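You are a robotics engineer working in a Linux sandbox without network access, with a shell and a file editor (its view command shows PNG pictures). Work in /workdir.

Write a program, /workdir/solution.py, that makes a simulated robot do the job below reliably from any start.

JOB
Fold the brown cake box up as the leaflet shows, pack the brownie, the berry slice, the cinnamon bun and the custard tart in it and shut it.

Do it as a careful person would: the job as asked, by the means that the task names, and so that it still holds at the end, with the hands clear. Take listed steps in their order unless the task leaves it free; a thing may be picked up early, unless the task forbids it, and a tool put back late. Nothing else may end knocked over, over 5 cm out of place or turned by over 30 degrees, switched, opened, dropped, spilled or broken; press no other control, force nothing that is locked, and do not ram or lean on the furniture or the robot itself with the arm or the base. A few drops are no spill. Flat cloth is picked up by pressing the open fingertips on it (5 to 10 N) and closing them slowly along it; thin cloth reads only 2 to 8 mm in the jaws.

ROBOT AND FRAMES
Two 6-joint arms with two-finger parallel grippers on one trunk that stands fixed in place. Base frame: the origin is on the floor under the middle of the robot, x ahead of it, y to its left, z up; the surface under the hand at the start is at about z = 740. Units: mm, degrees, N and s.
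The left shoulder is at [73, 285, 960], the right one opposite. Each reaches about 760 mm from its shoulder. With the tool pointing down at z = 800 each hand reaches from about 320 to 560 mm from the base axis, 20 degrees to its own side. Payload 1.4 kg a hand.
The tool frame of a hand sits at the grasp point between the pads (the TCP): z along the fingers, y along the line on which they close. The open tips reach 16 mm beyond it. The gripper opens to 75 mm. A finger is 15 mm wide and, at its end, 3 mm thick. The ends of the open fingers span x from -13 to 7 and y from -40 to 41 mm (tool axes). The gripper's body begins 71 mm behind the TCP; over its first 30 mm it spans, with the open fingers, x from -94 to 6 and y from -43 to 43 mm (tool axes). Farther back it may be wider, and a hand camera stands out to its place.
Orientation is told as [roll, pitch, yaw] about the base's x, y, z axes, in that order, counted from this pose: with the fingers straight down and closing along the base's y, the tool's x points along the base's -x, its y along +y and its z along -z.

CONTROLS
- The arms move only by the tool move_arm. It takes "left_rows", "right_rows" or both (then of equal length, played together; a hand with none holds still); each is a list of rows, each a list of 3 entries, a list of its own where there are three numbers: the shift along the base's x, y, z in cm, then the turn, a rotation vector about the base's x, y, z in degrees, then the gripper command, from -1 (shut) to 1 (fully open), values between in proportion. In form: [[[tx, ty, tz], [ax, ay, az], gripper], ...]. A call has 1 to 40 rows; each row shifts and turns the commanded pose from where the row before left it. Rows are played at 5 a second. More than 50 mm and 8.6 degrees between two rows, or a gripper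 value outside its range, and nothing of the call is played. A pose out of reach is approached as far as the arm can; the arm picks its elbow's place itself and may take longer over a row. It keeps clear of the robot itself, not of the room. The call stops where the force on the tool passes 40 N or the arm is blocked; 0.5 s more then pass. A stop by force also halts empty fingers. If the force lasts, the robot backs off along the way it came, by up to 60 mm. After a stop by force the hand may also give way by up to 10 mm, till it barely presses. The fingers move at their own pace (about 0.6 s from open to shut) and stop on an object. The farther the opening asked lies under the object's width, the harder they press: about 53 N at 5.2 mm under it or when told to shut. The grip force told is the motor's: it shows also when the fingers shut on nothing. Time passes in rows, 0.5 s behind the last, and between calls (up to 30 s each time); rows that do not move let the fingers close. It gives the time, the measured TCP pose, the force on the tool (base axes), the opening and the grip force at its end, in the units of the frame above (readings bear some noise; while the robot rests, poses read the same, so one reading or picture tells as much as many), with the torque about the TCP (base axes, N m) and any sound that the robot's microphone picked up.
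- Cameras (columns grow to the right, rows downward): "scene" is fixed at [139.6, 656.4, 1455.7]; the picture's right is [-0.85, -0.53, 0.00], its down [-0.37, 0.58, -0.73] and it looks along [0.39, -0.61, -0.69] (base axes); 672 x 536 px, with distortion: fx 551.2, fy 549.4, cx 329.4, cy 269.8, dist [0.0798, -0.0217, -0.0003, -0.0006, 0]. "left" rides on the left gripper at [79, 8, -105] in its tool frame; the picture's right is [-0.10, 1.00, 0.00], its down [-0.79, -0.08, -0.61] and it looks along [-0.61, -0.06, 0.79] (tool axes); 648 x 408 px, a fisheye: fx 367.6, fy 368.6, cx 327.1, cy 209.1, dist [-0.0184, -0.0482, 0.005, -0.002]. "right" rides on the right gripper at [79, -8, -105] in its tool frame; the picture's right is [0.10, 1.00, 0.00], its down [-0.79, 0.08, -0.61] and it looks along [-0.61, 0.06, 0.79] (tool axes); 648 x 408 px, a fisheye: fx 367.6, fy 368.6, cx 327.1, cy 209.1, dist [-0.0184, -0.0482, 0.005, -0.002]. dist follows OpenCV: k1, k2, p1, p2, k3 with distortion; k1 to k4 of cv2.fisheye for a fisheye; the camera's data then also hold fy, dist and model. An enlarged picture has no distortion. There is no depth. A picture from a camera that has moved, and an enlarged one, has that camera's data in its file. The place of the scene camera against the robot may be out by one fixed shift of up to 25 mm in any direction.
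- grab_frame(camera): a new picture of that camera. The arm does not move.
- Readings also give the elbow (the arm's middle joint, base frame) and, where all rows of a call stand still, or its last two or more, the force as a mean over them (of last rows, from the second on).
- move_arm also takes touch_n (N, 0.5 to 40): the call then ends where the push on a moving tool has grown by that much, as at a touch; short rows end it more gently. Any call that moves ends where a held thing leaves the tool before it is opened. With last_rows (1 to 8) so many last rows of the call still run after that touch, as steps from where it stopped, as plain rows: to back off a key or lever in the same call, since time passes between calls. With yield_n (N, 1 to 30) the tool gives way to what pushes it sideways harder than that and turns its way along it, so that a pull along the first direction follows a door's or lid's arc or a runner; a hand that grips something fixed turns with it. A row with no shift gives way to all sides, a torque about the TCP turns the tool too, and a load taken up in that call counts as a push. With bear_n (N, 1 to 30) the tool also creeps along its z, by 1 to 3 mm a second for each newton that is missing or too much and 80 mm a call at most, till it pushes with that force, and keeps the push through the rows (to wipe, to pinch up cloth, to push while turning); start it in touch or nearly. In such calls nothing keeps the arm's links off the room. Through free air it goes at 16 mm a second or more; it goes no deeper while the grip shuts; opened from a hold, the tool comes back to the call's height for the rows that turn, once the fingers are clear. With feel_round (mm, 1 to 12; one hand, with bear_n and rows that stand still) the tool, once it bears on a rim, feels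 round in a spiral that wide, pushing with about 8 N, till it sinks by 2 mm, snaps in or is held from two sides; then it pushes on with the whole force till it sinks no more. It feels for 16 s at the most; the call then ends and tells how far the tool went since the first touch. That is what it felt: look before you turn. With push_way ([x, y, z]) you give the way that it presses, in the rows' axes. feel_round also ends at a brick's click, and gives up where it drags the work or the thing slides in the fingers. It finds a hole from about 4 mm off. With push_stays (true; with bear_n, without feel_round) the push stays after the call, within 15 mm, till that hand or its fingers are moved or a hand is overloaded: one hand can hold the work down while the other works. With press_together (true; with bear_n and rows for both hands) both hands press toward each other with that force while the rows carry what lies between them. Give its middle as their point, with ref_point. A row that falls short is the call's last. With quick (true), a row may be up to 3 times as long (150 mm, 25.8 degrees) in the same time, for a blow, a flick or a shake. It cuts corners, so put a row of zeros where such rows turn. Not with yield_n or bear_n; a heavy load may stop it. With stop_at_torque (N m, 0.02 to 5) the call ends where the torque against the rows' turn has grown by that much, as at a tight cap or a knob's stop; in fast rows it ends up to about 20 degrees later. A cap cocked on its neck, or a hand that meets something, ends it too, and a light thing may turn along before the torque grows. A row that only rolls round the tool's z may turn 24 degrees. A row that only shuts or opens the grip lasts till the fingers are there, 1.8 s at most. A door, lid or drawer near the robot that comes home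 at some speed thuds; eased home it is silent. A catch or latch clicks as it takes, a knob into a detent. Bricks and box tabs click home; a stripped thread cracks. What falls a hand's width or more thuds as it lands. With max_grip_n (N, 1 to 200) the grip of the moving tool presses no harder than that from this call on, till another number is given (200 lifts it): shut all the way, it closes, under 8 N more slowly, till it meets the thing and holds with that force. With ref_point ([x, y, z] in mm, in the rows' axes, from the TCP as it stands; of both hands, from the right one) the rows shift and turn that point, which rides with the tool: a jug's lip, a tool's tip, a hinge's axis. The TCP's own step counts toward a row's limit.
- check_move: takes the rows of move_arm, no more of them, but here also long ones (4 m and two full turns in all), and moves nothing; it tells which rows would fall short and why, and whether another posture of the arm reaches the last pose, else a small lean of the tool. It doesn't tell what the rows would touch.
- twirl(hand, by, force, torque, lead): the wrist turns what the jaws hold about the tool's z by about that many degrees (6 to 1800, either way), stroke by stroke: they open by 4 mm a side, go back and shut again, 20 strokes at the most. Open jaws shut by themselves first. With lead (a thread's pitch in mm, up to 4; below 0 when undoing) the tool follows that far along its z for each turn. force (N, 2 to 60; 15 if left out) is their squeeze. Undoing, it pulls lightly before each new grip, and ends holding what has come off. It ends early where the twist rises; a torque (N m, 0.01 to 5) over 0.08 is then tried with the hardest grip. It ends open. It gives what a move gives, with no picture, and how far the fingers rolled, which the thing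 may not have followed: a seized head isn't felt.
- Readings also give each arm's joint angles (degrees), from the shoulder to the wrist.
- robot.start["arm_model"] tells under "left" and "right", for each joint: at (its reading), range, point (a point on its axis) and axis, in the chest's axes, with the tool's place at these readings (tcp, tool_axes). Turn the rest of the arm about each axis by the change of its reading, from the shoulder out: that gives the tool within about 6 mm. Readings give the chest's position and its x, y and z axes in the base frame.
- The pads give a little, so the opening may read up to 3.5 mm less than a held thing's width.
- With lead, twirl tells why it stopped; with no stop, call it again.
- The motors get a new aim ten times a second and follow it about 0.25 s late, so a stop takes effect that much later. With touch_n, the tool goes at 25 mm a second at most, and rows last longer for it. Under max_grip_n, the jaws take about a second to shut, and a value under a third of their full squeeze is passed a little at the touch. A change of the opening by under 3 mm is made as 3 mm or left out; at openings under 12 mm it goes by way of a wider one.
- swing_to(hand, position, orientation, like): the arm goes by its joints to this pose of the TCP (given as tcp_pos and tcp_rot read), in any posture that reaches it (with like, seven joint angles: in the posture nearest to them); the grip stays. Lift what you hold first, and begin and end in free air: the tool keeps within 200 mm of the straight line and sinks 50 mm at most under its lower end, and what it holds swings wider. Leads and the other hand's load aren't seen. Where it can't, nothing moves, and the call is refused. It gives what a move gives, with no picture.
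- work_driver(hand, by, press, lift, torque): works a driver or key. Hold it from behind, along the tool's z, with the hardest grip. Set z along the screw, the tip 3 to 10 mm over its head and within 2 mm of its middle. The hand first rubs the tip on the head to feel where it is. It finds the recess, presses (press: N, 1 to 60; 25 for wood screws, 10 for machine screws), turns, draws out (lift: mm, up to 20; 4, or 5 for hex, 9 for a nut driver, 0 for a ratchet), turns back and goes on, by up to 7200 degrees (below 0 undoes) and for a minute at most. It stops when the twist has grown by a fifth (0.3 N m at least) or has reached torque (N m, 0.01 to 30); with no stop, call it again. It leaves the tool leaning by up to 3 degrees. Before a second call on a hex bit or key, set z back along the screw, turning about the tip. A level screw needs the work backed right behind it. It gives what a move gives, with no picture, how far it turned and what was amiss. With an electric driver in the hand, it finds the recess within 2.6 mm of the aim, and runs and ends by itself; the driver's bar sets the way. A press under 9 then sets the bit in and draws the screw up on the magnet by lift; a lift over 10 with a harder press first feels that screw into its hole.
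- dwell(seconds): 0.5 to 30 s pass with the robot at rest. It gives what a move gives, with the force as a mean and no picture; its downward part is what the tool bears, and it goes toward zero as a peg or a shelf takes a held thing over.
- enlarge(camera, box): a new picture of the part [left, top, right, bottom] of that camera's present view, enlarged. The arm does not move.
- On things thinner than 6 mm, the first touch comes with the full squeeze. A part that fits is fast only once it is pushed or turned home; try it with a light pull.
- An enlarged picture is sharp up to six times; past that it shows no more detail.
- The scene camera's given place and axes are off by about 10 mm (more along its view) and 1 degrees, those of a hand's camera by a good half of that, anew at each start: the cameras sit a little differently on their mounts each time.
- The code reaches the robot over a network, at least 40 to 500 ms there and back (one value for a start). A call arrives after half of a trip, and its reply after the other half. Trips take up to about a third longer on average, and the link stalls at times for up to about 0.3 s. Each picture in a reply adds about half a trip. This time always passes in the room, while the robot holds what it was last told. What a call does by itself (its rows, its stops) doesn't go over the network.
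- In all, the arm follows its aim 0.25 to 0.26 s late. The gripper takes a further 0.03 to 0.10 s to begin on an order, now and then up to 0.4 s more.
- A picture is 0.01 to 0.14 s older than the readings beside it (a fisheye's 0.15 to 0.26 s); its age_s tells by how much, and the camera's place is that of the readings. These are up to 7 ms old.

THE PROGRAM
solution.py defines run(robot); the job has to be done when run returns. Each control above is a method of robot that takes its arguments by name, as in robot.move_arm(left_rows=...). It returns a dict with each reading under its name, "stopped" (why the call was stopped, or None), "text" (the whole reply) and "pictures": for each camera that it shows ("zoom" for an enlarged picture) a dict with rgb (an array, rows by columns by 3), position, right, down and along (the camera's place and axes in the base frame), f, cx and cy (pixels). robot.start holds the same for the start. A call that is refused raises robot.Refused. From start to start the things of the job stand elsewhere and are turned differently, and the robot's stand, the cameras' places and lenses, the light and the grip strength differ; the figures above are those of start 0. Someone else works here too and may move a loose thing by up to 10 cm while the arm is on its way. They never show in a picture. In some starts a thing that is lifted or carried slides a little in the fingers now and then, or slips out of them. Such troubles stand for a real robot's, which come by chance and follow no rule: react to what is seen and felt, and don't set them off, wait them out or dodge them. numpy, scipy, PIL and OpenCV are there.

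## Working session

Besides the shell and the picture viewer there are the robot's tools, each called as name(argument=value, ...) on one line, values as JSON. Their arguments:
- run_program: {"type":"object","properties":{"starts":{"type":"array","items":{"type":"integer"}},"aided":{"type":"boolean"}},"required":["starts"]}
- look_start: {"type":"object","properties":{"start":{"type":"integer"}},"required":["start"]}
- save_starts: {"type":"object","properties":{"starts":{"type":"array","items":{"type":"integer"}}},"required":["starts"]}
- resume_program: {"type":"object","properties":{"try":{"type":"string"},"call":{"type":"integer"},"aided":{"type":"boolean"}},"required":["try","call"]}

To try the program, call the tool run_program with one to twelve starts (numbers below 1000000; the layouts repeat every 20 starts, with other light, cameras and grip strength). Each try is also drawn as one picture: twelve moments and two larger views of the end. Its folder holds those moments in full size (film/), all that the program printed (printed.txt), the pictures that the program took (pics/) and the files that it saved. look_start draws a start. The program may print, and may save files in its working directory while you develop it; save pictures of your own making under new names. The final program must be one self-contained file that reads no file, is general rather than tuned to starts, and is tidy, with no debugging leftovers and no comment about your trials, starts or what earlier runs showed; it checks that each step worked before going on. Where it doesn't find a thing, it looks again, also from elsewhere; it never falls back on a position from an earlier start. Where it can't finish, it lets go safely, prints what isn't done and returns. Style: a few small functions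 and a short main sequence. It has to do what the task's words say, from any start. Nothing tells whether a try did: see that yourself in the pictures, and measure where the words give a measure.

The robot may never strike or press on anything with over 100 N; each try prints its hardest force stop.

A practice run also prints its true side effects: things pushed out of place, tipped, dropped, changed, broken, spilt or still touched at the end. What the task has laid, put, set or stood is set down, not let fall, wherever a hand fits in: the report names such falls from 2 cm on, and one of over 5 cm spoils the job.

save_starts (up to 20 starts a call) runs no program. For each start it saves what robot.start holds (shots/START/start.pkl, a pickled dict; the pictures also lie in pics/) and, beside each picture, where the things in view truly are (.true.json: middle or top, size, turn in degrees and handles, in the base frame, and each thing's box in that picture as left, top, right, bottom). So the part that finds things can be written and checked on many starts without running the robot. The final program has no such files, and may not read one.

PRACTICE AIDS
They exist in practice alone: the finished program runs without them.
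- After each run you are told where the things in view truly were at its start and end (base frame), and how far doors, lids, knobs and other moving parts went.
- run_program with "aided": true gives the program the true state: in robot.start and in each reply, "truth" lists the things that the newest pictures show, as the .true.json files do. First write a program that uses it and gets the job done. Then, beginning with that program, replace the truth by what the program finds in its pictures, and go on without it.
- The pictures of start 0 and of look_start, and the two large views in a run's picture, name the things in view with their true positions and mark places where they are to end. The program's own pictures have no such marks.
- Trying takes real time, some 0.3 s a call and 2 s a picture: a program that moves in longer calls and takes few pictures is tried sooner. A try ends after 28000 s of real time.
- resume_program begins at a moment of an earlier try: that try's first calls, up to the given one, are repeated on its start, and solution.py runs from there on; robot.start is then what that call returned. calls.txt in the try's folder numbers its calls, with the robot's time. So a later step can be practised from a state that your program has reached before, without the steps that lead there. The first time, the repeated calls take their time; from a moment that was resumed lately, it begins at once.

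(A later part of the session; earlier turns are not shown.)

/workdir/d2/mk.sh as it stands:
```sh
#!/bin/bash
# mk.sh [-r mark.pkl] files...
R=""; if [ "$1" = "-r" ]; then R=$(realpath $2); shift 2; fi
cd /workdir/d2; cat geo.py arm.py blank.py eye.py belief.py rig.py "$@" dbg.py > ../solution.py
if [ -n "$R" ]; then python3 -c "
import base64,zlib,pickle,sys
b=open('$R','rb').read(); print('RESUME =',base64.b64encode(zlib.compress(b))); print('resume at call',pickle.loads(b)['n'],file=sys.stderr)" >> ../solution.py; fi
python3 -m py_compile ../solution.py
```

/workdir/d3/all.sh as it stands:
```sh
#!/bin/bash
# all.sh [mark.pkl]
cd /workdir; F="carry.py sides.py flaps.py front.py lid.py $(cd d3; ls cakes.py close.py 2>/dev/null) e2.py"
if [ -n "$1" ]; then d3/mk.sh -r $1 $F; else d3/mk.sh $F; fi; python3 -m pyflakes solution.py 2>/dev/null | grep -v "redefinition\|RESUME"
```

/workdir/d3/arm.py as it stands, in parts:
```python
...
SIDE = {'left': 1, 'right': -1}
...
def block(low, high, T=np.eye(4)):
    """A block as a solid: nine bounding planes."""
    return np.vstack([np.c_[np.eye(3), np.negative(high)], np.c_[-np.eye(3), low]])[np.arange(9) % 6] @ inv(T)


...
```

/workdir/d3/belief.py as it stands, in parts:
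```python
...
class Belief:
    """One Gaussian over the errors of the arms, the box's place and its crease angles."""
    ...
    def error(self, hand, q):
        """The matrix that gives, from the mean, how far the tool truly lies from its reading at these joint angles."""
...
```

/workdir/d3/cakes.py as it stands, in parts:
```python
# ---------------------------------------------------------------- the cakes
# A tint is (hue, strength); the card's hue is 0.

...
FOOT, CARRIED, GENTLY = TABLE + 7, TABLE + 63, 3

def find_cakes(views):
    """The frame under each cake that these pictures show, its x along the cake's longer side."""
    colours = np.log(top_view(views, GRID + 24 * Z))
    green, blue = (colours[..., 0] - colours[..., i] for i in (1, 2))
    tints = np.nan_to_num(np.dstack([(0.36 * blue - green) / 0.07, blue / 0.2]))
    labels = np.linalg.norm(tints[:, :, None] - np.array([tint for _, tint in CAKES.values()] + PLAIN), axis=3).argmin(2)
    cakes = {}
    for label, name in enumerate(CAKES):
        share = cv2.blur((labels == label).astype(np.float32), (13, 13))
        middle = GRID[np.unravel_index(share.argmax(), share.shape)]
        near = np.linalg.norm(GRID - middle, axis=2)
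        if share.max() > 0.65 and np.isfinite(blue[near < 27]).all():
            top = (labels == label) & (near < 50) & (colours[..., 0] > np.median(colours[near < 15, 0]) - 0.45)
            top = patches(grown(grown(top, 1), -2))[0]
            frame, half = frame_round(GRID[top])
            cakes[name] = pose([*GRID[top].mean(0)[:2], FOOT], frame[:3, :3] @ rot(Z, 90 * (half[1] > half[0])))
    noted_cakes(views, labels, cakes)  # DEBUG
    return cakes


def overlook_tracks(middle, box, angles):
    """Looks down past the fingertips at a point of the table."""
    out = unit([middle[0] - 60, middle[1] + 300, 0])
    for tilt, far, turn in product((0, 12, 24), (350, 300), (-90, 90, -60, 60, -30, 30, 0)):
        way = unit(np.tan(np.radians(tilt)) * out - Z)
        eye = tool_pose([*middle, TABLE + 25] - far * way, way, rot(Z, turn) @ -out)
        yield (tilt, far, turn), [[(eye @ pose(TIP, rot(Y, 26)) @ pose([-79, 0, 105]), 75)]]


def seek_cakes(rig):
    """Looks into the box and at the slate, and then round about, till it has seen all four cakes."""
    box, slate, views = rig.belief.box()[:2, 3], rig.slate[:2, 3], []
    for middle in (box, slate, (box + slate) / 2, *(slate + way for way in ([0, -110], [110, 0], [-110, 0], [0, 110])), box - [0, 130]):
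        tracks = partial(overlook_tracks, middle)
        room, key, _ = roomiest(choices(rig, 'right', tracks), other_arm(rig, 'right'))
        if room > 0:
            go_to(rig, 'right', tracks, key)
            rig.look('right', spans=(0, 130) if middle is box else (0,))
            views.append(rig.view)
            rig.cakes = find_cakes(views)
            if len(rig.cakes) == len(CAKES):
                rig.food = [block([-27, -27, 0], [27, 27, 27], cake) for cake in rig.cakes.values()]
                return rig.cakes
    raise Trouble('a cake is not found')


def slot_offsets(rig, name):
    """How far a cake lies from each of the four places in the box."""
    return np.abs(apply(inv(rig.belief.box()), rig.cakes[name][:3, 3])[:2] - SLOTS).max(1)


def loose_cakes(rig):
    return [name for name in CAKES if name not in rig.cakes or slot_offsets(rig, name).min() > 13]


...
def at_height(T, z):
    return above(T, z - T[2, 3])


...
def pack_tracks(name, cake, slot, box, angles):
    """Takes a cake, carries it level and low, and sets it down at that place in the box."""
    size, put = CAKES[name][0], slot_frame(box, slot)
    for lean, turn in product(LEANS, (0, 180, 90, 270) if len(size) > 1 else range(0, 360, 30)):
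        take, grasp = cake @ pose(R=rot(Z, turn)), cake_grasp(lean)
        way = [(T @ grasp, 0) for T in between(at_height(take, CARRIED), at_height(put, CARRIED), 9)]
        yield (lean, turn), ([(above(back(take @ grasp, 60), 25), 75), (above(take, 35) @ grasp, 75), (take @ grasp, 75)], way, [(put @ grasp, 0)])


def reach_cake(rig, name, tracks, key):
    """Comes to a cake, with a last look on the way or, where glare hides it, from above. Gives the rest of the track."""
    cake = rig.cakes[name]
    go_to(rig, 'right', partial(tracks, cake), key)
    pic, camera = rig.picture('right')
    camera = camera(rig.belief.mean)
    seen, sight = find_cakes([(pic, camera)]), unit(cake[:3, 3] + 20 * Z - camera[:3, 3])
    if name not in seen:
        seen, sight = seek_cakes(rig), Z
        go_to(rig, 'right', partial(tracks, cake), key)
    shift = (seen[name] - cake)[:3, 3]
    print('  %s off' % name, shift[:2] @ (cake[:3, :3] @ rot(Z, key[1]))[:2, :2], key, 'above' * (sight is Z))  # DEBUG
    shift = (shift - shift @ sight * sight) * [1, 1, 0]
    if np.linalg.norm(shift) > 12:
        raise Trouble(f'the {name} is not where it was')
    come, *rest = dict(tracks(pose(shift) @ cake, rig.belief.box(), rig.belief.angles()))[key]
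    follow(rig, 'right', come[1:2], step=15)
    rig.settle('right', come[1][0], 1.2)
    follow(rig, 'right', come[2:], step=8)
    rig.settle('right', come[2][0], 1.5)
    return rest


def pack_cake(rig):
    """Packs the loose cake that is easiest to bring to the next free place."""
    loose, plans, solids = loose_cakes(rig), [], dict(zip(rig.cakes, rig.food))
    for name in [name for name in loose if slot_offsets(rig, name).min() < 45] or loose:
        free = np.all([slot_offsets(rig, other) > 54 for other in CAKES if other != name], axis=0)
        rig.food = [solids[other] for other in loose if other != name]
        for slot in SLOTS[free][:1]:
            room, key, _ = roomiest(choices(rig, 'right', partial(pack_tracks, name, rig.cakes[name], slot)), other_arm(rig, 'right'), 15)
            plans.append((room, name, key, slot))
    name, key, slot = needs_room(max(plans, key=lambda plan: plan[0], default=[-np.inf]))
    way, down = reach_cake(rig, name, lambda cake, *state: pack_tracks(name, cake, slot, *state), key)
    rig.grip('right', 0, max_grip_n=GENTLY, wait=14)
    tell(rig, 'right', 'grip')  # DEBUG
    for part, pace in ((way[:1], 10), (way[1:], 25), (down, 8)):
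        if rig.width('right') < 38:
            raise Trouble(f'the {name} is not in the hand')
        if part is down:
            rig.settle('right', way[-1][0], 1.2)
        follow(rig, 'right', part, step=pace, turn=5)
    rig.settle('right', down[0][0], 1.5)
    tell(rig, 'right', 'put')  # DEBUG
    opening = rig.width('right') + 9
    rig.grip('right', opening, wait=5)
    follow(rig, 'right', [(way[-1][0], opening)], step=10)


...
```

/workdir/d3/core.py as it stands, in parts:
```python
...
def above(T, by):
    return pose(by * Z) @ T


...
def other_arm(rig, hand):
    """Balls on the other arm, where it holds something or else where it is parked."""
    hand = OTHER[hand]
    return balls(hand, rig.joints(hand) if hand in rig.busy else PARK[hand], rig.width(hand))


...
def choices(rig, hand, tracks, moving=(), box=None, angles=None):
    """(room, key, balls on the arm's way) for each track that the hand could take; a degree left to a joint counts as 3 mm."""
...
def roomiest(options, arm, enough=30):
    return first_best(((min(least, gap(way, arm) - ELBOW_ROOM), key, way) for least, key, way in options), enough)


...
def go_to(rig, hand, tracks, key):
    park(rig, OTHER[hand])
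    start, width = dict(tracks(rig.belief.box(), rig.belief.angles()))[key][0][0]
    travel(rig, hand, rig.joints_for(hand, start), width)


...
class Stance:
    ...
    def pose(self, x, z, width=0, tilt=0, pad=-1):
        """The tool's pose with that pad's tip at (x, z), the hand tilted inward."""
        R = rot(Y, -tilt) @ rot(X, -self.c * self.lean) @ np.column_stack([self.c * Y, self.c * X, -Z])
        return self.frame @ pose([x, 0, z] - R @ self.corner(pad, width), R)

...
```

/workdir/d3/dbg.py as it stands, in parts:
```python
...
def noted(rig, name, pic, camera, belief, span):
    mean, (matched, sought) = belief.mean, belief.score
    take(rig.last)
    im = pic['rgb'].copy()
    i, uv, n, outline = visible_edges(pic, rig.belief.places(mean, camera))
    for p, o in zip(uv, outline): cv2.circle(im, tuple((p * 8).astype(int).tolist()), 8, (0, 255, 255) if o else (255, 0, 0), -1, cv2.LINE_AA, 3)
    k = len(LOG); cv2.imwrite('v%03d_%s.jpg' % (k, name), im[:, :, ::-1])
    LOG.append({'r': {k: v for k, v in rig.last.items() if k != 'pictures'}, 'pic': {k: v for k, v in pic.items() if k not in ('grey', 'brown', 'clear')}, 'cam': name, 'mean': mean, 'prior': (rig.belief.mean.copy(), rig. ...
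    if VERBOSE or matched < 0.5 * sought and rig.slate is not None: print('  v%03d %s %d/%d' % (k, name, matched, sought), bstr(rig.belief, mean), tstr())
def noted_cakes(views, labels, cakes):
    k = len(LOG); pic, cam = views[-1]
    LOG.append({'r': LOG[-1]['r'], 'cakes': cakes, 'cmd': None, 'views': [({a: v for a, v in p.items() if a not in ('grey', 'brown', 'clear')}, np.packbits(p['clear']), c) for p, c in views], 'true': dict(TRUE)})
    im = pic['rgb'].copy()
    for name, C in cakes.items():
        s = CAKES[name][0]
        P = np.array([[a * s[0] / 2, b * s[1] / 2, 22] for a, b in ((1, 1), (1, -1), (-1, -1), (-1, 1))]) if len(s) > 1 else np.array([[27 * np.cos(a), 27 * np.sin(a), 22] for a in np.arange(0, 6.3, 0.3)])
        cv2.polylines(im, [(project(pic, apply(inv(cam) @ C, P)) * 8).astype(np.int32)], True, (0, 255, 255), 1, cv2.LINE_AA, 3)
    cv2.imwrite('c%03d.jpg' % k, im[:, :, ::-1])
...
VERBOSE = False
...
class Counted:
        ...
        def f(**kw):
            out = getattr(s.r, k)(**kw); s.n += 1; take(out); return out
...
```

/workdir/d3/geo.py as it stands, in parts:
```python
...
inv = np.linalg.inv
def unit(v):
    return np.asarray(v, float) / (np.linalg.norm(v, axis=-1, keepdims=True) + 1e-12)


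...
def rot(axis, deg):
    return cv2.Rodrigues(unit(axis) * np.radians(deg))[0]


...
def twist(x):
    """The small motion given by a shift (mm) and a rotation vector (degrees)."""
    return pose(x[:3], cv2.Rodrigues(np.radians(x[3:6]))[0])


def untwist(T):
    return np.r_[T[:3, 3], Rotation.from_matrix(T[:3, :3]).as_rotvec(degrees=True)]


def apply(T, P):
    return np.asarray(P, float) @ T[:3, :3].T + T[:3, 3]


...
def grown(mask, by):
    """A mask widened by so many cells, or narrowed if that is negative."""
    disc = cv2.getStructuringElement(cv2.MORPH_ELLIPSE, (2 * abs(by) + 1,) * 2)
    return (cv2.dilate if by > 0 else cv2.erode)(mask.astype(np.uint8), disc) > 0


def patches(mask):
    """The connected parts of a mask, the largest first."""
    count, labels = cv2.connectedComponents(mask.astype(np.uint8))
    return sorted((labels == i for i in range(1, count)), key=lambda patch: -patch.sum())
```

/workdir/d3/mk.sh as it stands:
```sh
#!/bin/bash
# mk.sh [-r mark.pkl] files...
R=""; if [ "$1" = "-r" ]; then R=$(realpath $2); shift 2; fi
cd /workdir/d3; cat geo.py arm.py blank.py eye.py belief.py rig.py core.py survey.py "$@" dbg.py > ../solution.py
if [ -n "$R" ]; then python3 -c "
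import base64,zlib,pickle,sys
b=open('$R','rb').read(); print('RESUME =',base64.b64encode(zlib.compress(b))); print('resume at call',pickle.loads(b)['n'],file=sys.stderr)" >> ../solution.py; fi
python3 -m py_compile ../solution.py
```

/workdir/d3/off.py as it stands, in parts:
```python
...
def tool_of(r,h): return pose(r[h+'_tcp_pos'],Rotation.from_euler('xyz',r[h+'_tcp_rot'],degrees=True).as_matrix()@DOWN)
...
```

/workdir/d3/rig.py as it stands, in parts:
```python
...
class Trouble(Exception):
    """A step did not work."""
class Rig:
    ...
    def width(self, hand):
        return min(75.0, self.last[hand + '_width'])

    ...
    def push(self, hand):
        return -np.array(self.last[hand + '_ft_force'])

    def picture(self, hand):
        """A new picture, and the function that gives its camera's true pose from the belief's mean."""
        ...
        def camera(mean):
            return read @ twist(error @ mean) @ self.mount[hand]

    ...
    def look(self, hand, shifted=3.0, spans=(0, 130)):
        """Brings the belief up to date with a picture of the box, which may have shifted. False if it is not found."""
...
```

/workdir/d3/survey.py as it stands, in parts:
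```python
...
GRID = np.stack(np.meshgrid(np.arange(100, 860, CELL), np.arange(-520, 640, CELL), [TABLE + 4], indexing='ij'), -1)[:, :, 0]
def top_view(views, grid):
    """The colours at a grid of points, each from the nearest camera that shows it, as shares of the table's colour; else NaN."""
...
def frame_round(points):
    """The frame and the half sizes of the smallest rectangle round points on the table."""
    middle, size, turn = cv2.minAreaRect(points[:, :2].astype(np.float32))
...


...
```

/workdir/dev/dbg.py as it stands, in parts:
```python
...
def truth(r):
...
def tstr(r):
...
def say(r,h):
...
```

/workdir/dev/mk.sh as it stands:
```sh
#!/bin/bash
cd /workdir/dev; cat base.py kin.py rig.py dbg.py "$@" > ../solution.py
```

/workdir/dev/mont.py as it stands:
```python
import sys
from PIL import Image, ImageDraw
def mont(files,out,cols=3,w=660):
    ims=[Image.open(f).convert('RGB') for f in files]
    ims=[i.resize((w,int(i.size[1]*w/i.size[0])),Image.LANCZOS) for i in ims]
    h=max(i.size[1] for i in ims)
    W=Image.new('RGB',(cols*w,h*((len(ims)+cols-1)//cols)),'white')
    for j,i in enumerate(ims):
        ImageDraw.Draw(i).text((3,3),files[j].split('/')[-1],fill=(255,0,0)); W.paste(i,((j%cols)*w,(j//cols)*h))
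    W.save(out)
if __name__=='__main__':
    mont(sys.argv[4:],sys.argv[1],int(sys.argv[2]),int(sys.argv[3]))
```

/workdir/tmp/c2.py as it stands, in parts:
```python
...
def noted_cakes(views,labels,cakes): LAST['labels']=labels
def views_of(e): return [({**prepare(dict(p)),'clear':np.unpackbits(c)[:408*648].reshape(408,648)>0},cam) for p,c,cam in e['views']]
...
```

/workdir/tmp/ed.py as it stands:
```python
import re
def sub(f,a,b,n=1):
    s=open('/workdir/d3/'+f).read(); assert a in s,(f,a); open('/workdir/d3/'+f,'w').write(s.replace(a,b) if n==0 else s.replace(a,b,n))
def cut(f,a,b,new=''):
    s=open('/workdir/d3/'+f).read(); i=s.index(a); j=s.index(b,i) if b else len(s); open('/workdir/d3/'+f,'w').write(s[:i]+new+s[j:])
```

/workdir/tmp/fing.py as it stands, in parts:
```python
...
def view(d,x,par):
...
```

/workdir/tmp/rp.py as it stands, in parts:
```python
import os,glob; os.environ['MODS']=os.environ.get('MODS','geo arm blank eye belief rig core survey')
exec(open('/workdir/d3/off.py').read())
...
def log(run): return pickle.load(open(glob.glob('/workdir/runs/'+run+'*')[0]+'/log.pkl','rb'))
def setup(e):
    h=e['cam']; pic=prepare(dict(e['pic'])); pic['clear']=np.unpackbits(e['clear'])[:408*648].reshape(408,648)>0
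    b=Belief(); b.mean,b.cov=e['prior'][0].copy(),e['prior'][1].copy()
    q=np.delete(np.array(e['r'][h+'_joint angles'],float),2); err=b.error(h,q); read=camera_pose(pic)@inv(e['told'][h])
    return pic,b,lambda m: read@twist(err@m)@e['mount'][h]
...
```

View /workdir/tmp/m.jpg

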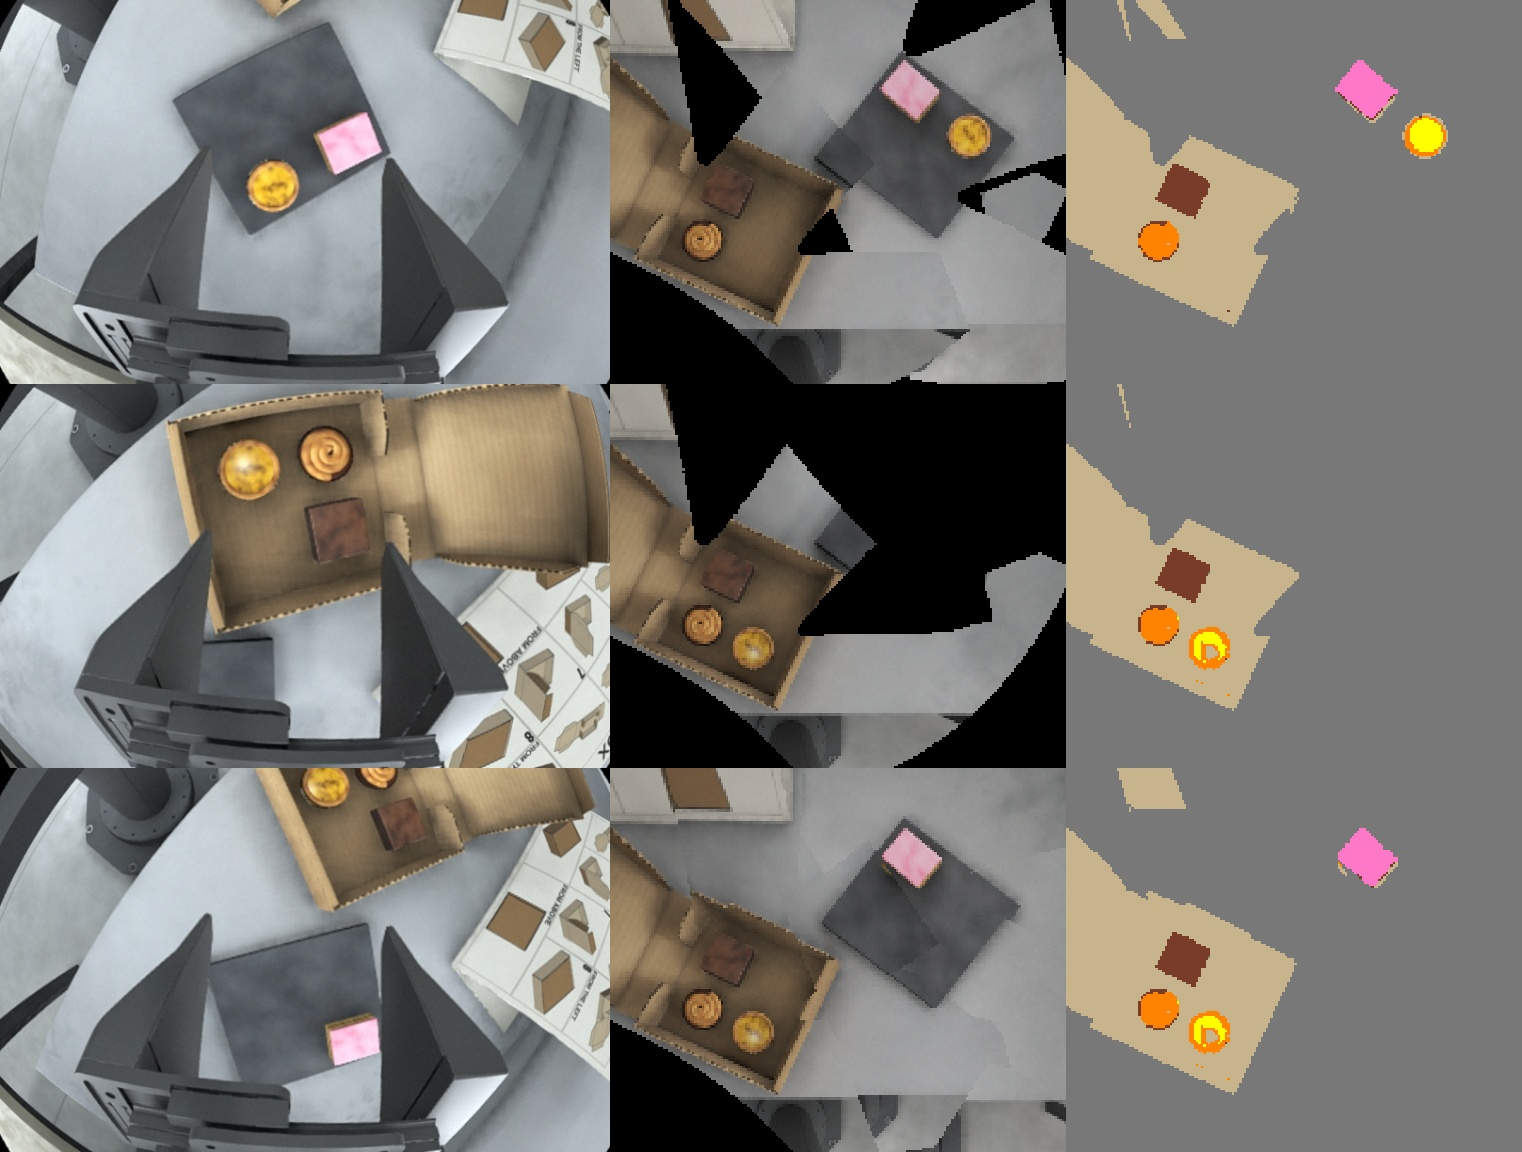

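```bash
cd /workdir && python3 - <<'E'
exec(open('tmp/ed.py').read())
cut('cakes.py',"# A tint","SLOTS =",'''
CAKES = {'brownie': (52, 52), 'berry slice': (58, 46), 'cinnamon bun': (54,), 'custard tart': (54,)}
TINTS = np.array([(-2.1, 2.6), (-3.2, 1.1), (-0.1, 4.6), (2.8, 6), (0, 0), (0, 2.4)])  # hue and strength: the cakes, grey, card
''')
cut('cakes.py',"def find_cakes","def overlook_tracks",'''def find_cakes(view):
    """For each cake in a picture the frame under it, with x along its longer side, and the line of sight to it."""
    colours = np.log(top_view([view], GRID + 24 * Z))
    green, blue = (colours[..., 0] - colours[..., i] for i in (1, 2))
    tints = np.nan_to_num(np.dstack([(0.36 * blue - green) / 0.07, blue / 0.2]))
    labels = np.linalg.norm(tints[:, :, None] - TINTS, axis=3).argmin(2)
    pastry, cakes = np.isin(labels, (2, 3)), {}
    yellow = cv2.blur((labels == 3).astype(float), (13, 13)) > 0.15
    for name, mask, where in zip(CAKES, (labels == 0, labels == 1, pastry, pastry), (1, 1, ~yellow, yellow)):
        share = cv2.blur(mask.astype(float), (13, 13)) * where
        off = np.linalg.norm(GRID - GRID[np.unravel_index(share.argmax(), share.shape)], axis=2)
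        if share.max() > 0.65 and np.isfinite(blue[off < 28]).all():
            top = off < 38 if mask is pastry else (off < 50) & (colours[..., 0] > np.median(colours[off < 15, 0]) - 0.45)
            frame, half = frame_round(GRID[patches(grown(grown(top & mask, 1), -2))[0]])
            if np.abs(np.sort(2 * half + 9) - sorted(CAKES[name])).max() < 13:
                frame = at_height(frame, FOOT) @ pose(R=rot(Z, 90 * (half[1] > half[0])))
                cakes[name] = frame, unit((above(frame, 20) - view[1])[:3, 3])
    noted_cakes([view], labels, {k: c[0] for k, c in cakes.items()})  # DEBUG
    return cakes


''')
cut('cakes.py',"def seek_cakes","def slot_offsets",'''def seek_cakes(rig):
    """Looks into the box and at the slate, and then round about, till it has seen all four cakes."""
    box, slate, found = rig.belief.box()[:2, 3], rig.slate[:2, 3], []
    for middle in (box, slate, (box + slate) / 2, box - [40, 30], *(slate + way for way in ([0, -110], [110, 0], [-110, 0], [0, 110])), box + [60, -120]):
        tracks = partial(overlook_tracks, middle)
        room, key, _ = roomiest(choices(rig, 'right', tracks), other_arm(rig, 'right'))
        if room > 0:
            go_to(rig, 'right', tracks, key)
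            rig.look('right', spans=(0, 130) if middle is box else (0,))
            found += find_cakes(rig.view).items()
            rig.cakes = {name: frame for name, (frame, _) in sorted(found, key=lambda cake: -cake[1][1][2])}
        if len(rig.cakes) == len(CAKES) and (middle is not box or not loose_cakes(rig)):
            rig.food = cake_solids(rig, CAKES)
            return
    raise Trouble('a cake is not found')


def cake_solids(rig, names):
    return [block([-27, -27, 0], [27, 27, 27], rig.cakes[name]) for name in names]


''')
sub('cakes.py',"found = rig.belief.box()[:2, 3], rig.slate[:2, 3], []","found, rig.cakes = rig.belief.box()[:2, 3], rig.slate[:2, 3], [], {}")
sub('cakes.py',"[name for name in CAKES if name not in rig.cakes or slot_offsets","[name for name in CAKES if slot_offsets")
sub('cakes.py',"size, put = CAKES[name][0], slot_frame","size, put = CAKES[name], slot_frame")
cut('cakes.py',"    pic, camera = rig.picture('right')","    print('  %s off'",'''    pic, camera = rig.picture('right')
    seen, sight = find_cakes((pic, camera(rig.belief.mean))).get(name, (None, Z))
    if seen is None:
        seek_cakes(rig)
        go_to(rig, 'right', partial(tracks, cake), key)
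        seen = rig.cakes[name]
    shift = (seen - cake)[:3, 3]
''')
sub('cakes.py',"loose, plans, solids = loose_cakes(rig), [], dict(zip(rig.cakes, rig.food))","loose, plans = loose_cakes(rig), []")
sub('cakes.py',"[solids[other] for other in loose if other != name]","cake_solids(rig, set(loose) - {name})")
sub('cakes.py',"rig.width('right') + 9","rig.width('right') + 13")
sub('cakes.py',"rig.width('right') < 38","rig.width('right') < 30")
sub('dbg.py',"s = CAKES[name][0]","s = CAKES[name]")
sub('dbg.py',"if VERBOSE or matched < 0.5 * sought and","if VERBOSE or sought > 40 and matched < 0.5 * sought and")
E
cat > tmp/c3.py <<'E'
exec(open('/workdir/tmp/c2.py').read().split("if __name__")[0])
L=log(sys.argv[1]); n=0
for k,e in enumerate(L):
    if 'cakes' in e and k<int(sys.argv[2]):
        v=views_of(e)[-1]; c=find_cakes(v)
        print(k,*['%s %s %.0f %.2f'%(n[:3],(f[:2,3]-e['true'][n]['centre'][:2]).round(),(untwist(f)[5]-e['true'][n]['yaw']+45)%90-45 if n[0]=='b' else 0,-s[2]) for n,(f,s) in c.items()],sep=' | ')
E
python3 tmp/c3.py 078_start25 105
```

```text
Traceback (most recent call last):
  File "/workdir/tmp/c3.py", line 1, in <module>
    exec(open('/workdir/tmp/c2.py').read().split("if __name__")[0])
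    ~~~~^^^^^^^^^^^^^^^^^^^^^^^^^^^^^^^^^^^^^^^^^^^^^^^^^^^^^^^^^^^
  File "<string>", line 2
    exec(open('/workdir/tmp/rp.py').read().split("
                                                 ^
SyntaxError: unterminated string literal (detected at line 2)
```

```bash
cd /workdir && sed -i '1s/.*/exec(open("\/workdir\/tmp\/c2.py").read().rsplit("if __name__",1)[0])/' tmp/c3.py && python3 tmp/c3.py 078_start25 105
```

```text
5
8 | bro [-2.  3.] 0 0.95 | ber [-1.  2.] -1 0.92 | cin [-2.  5.] 0 1.00 | cus [-3.  3.] 0 0.97
10 | bro [-2. -0.] -1 0.74 | cus [-12.   2.] 0 0.56
33 | cin [-1. -1.] 0 0.95
36 | bro [-3.  2.] 0 0.95 | ber [-1.  2.] -1 0.92 | cus [-3.  3.] 0 0.97
38
41 | cin [-1. -1.] 0 0.94
44 | bro [-2.  3.] -1 0.95 | ber [-0.  3.] -1 0.92 | cus [-3.  4.] 0 0.97
58 | bro [-2.  2.] -2 0.93 | cin [-1. -0.] 0 0.94
61 | ber [-1.  3.] -2 0.93 | cus [-3.  3.] 0 0.97
63 | bro [ -3. -11.] 1 0.35 | ber [2. 3.] 1 0.53 | cin [  0. -16.] 0 0.33 | cus [-3.  1.] 0 0.72
78 | bro [-3.  1.] 1 0.94 | cin [-3. -2.] 0 0.95 | cus [-2.  3.] 0 0.99
81 | ber [-0.  3.] -1 0.92
84
87 | ber [0. 2.] 0 0.87
90 | ber [0. 1.] -1 0.95
93
96 | ber [-0.  1.] -1 0.86
99 | bro [-2.  2.] -2 0.84
103 | bro [-4.  1.] -2 0.93 | cin [-3. -2.] 0 0.94 | cus [-2.  3.] 0 0.99
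```

```bash
cd /workdir && python3 - <<'E'
exec(open('tmp/ed.py').read())
sub('cakes.py',"for name, (frame, _) in sorted(found, key=lambda cake: -cake[1][1][2])}","for name, (frame, sight) in sorted(found, key=lambda cake: -cake[1][1][2]) if sight[2] < -0.7}")
sub('cakes.py',"        if room > 0:","        if room > 6:")
E
d3/all.sh runs/076_start25/mark_f.pkl
```

```text
resume at call 502
```

resume_program(try="runs/076_start25", call=502, aided=true)

```text
start 25: the program ran to its end; ended at 1713 s after 131 calls; force stops 0; side effects: none; picture: runs/079_start25/film.png
truly, at the start (base frame, mm): brown cake box middle [423.0, 241.0, 741.0], turned 2.0 degrees; brownie middle [516.0, -66.0, 759.0], turned -34.0 degrees; brown cake box inside top [423.0, 242.0, 743.0], turned 2.0 degrees; berry slice middle [587.0, -119.0, 759.0], turned -40.0 degrees; cinnamon bun middle [459.0, -141.0, 761.0], turned -17.0 degrees; custard tart middle [531.0, -193.0, 759.0], turned -37.0 degrees; brown cake box left front ear middle [315.0, 120.0, 741.0], turned to -0.0 degrees (shut 90.0, open 0.0); brown cake box left side middle [311.0, 237.0, 741.0], turned to 0.0 degrees (shut 90.0, open 0.0); brown cake box front wall middle [426.0, 123.0, 741.0], turned to -0.0 degrees (shut 90.0, open 0.0); brown cake box wall top middle [427.0, 94.0, 741.0], turned to -0.0 degrees (shut 90.0, open 0.0); brown cake box inner wall middle [428.0, 66.0, 741.0], turned to 0.0 degrees (shut 90.0, open 0.0); brown cake box left back ear middle [308.0, 354.0, 741.0], turned to 0.0 degrees (shut 90.0, open 0.0); brown cake box right front ear middle [538.0, 126.0, 741.0], turned to -0.0 degrees (shut 90.0, open 0.0); brown cake box right side middle [535.0, 244.0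, 741.0], turned to 0.0 degrees (shut 90.0, open 0.0); brown cake box back wall middle [420.0, 358.0, 741.0], turned to -0.0 degrees (shut 90.0, open 0.0); brown cake box right back ear middle [532.0, 360.0, 741.0], turned to 0.0 degrees (shut 90.0, open 0.0)
truly, at the end (base frame, mm): brown cake box middle [320.0, 215.0, 741.0], turned -3.0 degrees; brownie middle [352.0, 214.0, 754.0], turned 94.0 degrees; brown cake box inside top [320.0, 216.0, 743.0], turned -3.0 degrees; berry slice middle [282.0, 165.0, 754.0], turned -3.0 degrees; cinnamon bun middle [281.0, 223.0, 756.0], turned 73.0 degrees; custard tart middle [355.0, 159.0, 754.0], turned 125.0 degrees; brown cake box lid flap middle [329.0, 388.0, 954.0], turned to 48.4 degrees (shut 90.0, open 0.0); brown cake box left lid wing middle [248.0, 360.0, 863.0], turned to 96.8 degrees (shut 90.0, open 0.0); brown cake box lid middle [329.0, 373.0, 854.0], turned to 37.8 degrees (shut 90.0, open 0.0); brown cake box right lid wing middle [407.0, 351.0, 863.0], turned to 97.4 degrees (shut 90.0, open 0.0); serving slate middle [524.0, -130.0, 744.0], turned -37.0 degrees; brown cake box back wall middle [326.0, 327.0, 756.0], turned to 35.0 degrees (shut 90.0, open 0.0); brown cake box left back ear middle [267.0, 304.0, 767.0], turned to 93.9 degrees (shut 90.0, open 0.0); brown cake box right back ear middle [383.0, 302.0, 768.0], turned to 86.1 degrees (shut 90.0, open 0.0); brown cake box left side middle [234.0, 219.0, 767.0], turned to 90.9 degrees (shut 90.0, open 0.0); brown cake box right side middle [407.0, 210.0, 767.0], turned to 89.0 degrees (shut 90.0, open 0.0)
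truly, parts that move: brown cake box left front ear turns from 90 (shut) to 0 (open) degrees: -0 at the start, -0 to 89.9 on the way, 89.6 at the end; brown cake box left side turns from 90 (shut) to 0 (open) degrees: 0 at the start, 0 to 91.1 on the way, 90.9 at the end; brown cake box front wall turns from 90 (shut) to 0 (open) degrees: -0 at the start, -0 to 90.5 on the way, 89.5 at the end; brown cake box wall top turns from 90 (shut) to 0 (open) degrees: -0 at the start, -0 to 86.2 on the way, 85 at the end; brown cake box inner wall turns from 90 (shut) to 0 (open) degrees: 0 at the start, 0 to 95 on the way, 94.1 at the end; brown cake box left back ear turns from 90 (shut) to 0 (open) degrees: 0 at the start, 0 to 103.3 on the way, 93.9 at the end; brown cake box right front ear turns from 90 (shut) to 0 (open) degrees: -0 at the start, -0 to 89.6 on the way, 89.6 at the end; brown cake box right side turns from 90 (shut) to 0 (open) degrees: 0 at the start, 0 to 89.1 on the way, 89 at the end
== mark f call 502 1310s T[403 177 741 -1.0 inner=94 front=90 rim=86 ear--=90 side-=91 side+=89 wing-=97 tuck=60 lid=48 ear-+=92 ear++=86 back=29 ear+-=90 wing+=98]
  place room 11 [410.  80. -25.]
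  room 22 (25, 210)
  cinnamon bun off [ 0.4 -5.3] (25, 210) 
  grip [ 140. -195.   16.] w47.5/3 F [-1. -1. -0.] T[418 93 741 -25.0 back=16]
  put [-34.  39.  15.] w47.5/3 F [-0. -3.  1.] T[418 93 741 -25.0 ]
  room 15 (30, 270)
  brownie off [0.8 0.4] (30, 270) above
  grip [ 162. -102.   15.] w45.1/3 F [-1. -2. -2.] T[417 93 741 -25.0 ]
  put [36. 40. 14.] w45.1/3 F [ 1.  4. -0.] T[417 93 741 -25.0 ]
  room 34 (25, 0)
  berry slice off [-0.4 -1. ] (25, 0) 
  grip [ 247. -115.   16.] w42.7/3 F [ 0. -0. -1.] T[417 93 741 -25.0 ]
  put [-36. -29.  14.] w38.9/4 F [1. 2. 1.] T[417 93 741 -25.0 ]
  room 40 (25, 150)
  custard tart off [ 2.5 -2.2] (25, 150) 
  grip [ 225. -215.   14.] w47.5/2 F [-1.  1. -0.] T[417 93 741 -25.0 ]
  put [ 35. -29.  14.] w47.5/3 F [1. 0. 0.] T[417 93 741 -25.0 ]
    true: bro [35 38 13] 90 ber [-36 -34  13] 0 cin [-36  36  15] 70 cus [ 35 -29  13] 127
    seen: [34. 37.] [-40.  34.] [ 33. -30.] [-36. -35.]
== mark g call 593 1510s T[417 93 741 -25.0 ]
  room -2 (30, 0, -1)
  place room 0 [410. 105. -11.]
  room 0 (0, 1, 20) (0, -1, 35)
Another try to shut the lid: the right hand does not see the box.
  v127 left 0/66 B[413 106 739.8 -12.8 front=89 rim=81 inner=98 back=72 lid=75 tuck=72 side-=90 ear--=89 ear-+=92 wing-=95 side+=89 ear+-=90 ear++=86 wing+=98] T[322 213 741 -4.0 lid=55 back=49]
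  v128 left 0/66 B[413 106 739.8 -12.8 ] T[322 213 741 -4.0 ]
CRASH Trouble('the box is lost') [('shut_box', 1750), ('until', 1047), ('inspect', 1028)] T[320 215 741 -3.0 tuck=48 lid=38 back=35]
```

```bash
cd /workdir && cat > tmp/t2.py <<'E'
import os; os.environ['MODS']='geo arm blank eye belief rig core survey'
exec(open('/workdir/tmp/rp.py').read().split("if __name__")[0])
b=Belief(); t0,t1=map(float,sys.argv[2:4]); names=sys.argv[4].split(',')
for k,e in enumerate(log(sys.argv[1])):
    if 'pic' in e: b.mean=e['mean']; continue
    r=e['r']
    if 'cakes' in e or not t0<=r['clock']<=t1: continue
    out=[]
    for hand in SIDE:
        q=np.delete(np.array(r[hand+'_joint angles'],float),2); T=inv(b.box())@tool_of(r,hand)@twist(b.error(hand,q)@b.mean); w=r[hand+'_width']
        out+=[apply(T,[0,SIDE[hand]*w/2,16]).round().astype(int),'w%.0f'%w,'F',(-np.array(r[hand+'_ft_force'])@b.box()[:3,:3]).round().astype(int),'|']
    tr={t['name'].replace('brown cake box','').strip():t for t in r.get('truth') or []}
    print(k,'%.0f'%r['clock'],*out,[round(tr[n]['now']) if n in tr else None for n in names],tr.get('',{}).get('centre'),tr.get('',{}).get('yaw'),tr.get('',{}).get('tilt'))
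E
python3 tmp/t2.py 079_start25 1530 1680 "back wall,lid,lid flap"; python3 dev/mont.py tmp/m.jpg 3 600 $(ls runs/079_start25/v*.jpg | tail -14 | head -9)
```

```text
110 1530 [-291  428  206] w75 F [0 0 1] | [   6 -117   33] w0 F [ 0  0 -1] | [15, None, None] [411.0, 102.0, 741.0] -13.0 0
111 1534 [  6 246  72] w0 F [1 3 0] | [   5 -118   33] w0 F [ 0 -1 -1] | [15, 46, 60] [411.0, 102.0, 741.0] -13.0 0
113 1536 [  5 191  10] w0 F [0 0 0] | [   5 -119   33] w0 F [ 0 -1  0] | [15, 46, None] [411.0, 102.0, 741.0] -13.0 0
114 1537 [  5 191  10] w0 F [ 0 -1  1] | [  3 -95  34] w0 F [ 1  1 -2] | [15, 45, None] [412.0, 106.0, 741.0] -13.0 0
115 1541 [  5 114  35] w0 F [1 0 2] | [  3 -95  33] w0 F [ 0  3 -1] | [56, 45, None] [412.0, 104.0, 742.0] -13.0 0
116 1543 [ 5 88 43] w0 F [-1 -7  0] | [  4 -99  29] w0 F [ 0  3 -2] | [90, 53, 60] [412.0, 100.0, 742.0] -13.0 0
117 1546 [10 86 50] w74 F [ -2 -10  -3] | [   7 -113   15] w0 F [ 0 11 -1] | [91, 54, 60] [411.0, 81.0, 785.0] -14.0 28
118 1549 [ 41 109  55] w73 F [ -3 -18  -7] | [   3 -120    6] w0 F [ 1 11 -2] | [91, 56, 60] [425.0, 67.0, 767.0] -26.0 16
119 1551 [ 34 116  50] w74 F [ -2 -11  -4] | [   3 -120    6] w0 F [ 1 12 -3] | [91, 56, 60] [421.0, 69.0, 765.0] -23.0 14
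120 1554 [10 97 45] w74 F [ 1 -1  0] | [   4 -140  134] w0 F [-1 -1  1] | [78, 49, 67] [395.0, 47.0, 765.0] -17.0 14
123 1559 [ -5 121 119] w74 F [0 0 2] | [   3 -140  133] w0 F [-1  2  1] | [63, 57, 74] [396.0, 94.0, 801.0] -15.0 41
124 1562 [ -6 119 119] w74 F [0 0 2] | [ -25 -169  199] w27 F [-1  0  1] | [63, 50, 59] [395.0, 94.0, 801.0] -16.0 41
125 1567 [ -7 119 119] w74 F [0 0 3] | [ -36 -710  207] w75 F [ 2 -1  1] | [66, 53, None] [395.0, 96.0, 802.0] -15.0 41
126 1570 [-106  163  215] w74 F [-1  0  0] | [ -36 -710  208] w75 F [ 2 -1  1] | [51, 56, 59] [322.0, 213.0, 741.0] -4.0 0
129 1577 [-96  76 214] w74 F [ 0  0 -1] | [ -36 -710  208] w75 F [ 2 -2  1] | [None, 58, 59] [322.0, 213.0, 741.0] -4.0 0
132 1607 [-39 204 216] w74 F [2 0 1] | [ -36 -710  208] w75 F [ 2 -1  1] | [42, 47, 59] [322.0, 213.0, 741.0] -4.0 0
135 1636 [-44 153 212] w74 F [-1  0 -1] | [ -36 -710  208] w75 F [ 1 -1  1] | [42, 47, 59] [322.0, 213.0, 741.0] -4.0 0
137 1653 [-84 341 212] w74 F [1 0 0] | [ -36 -710  207] w75 F [ 1 -1  2] | [33, 36, 50] [322.0, 213.0, 741.0] -4.0 0
139 1670 [ -2 -26 212] w74 F [ 2 -1  0] | [ -36 -710  207] w75 F [ 2 -1  0] | [None, 59, 52] [322.0, 214.0, 741.0] -4.0 0
```

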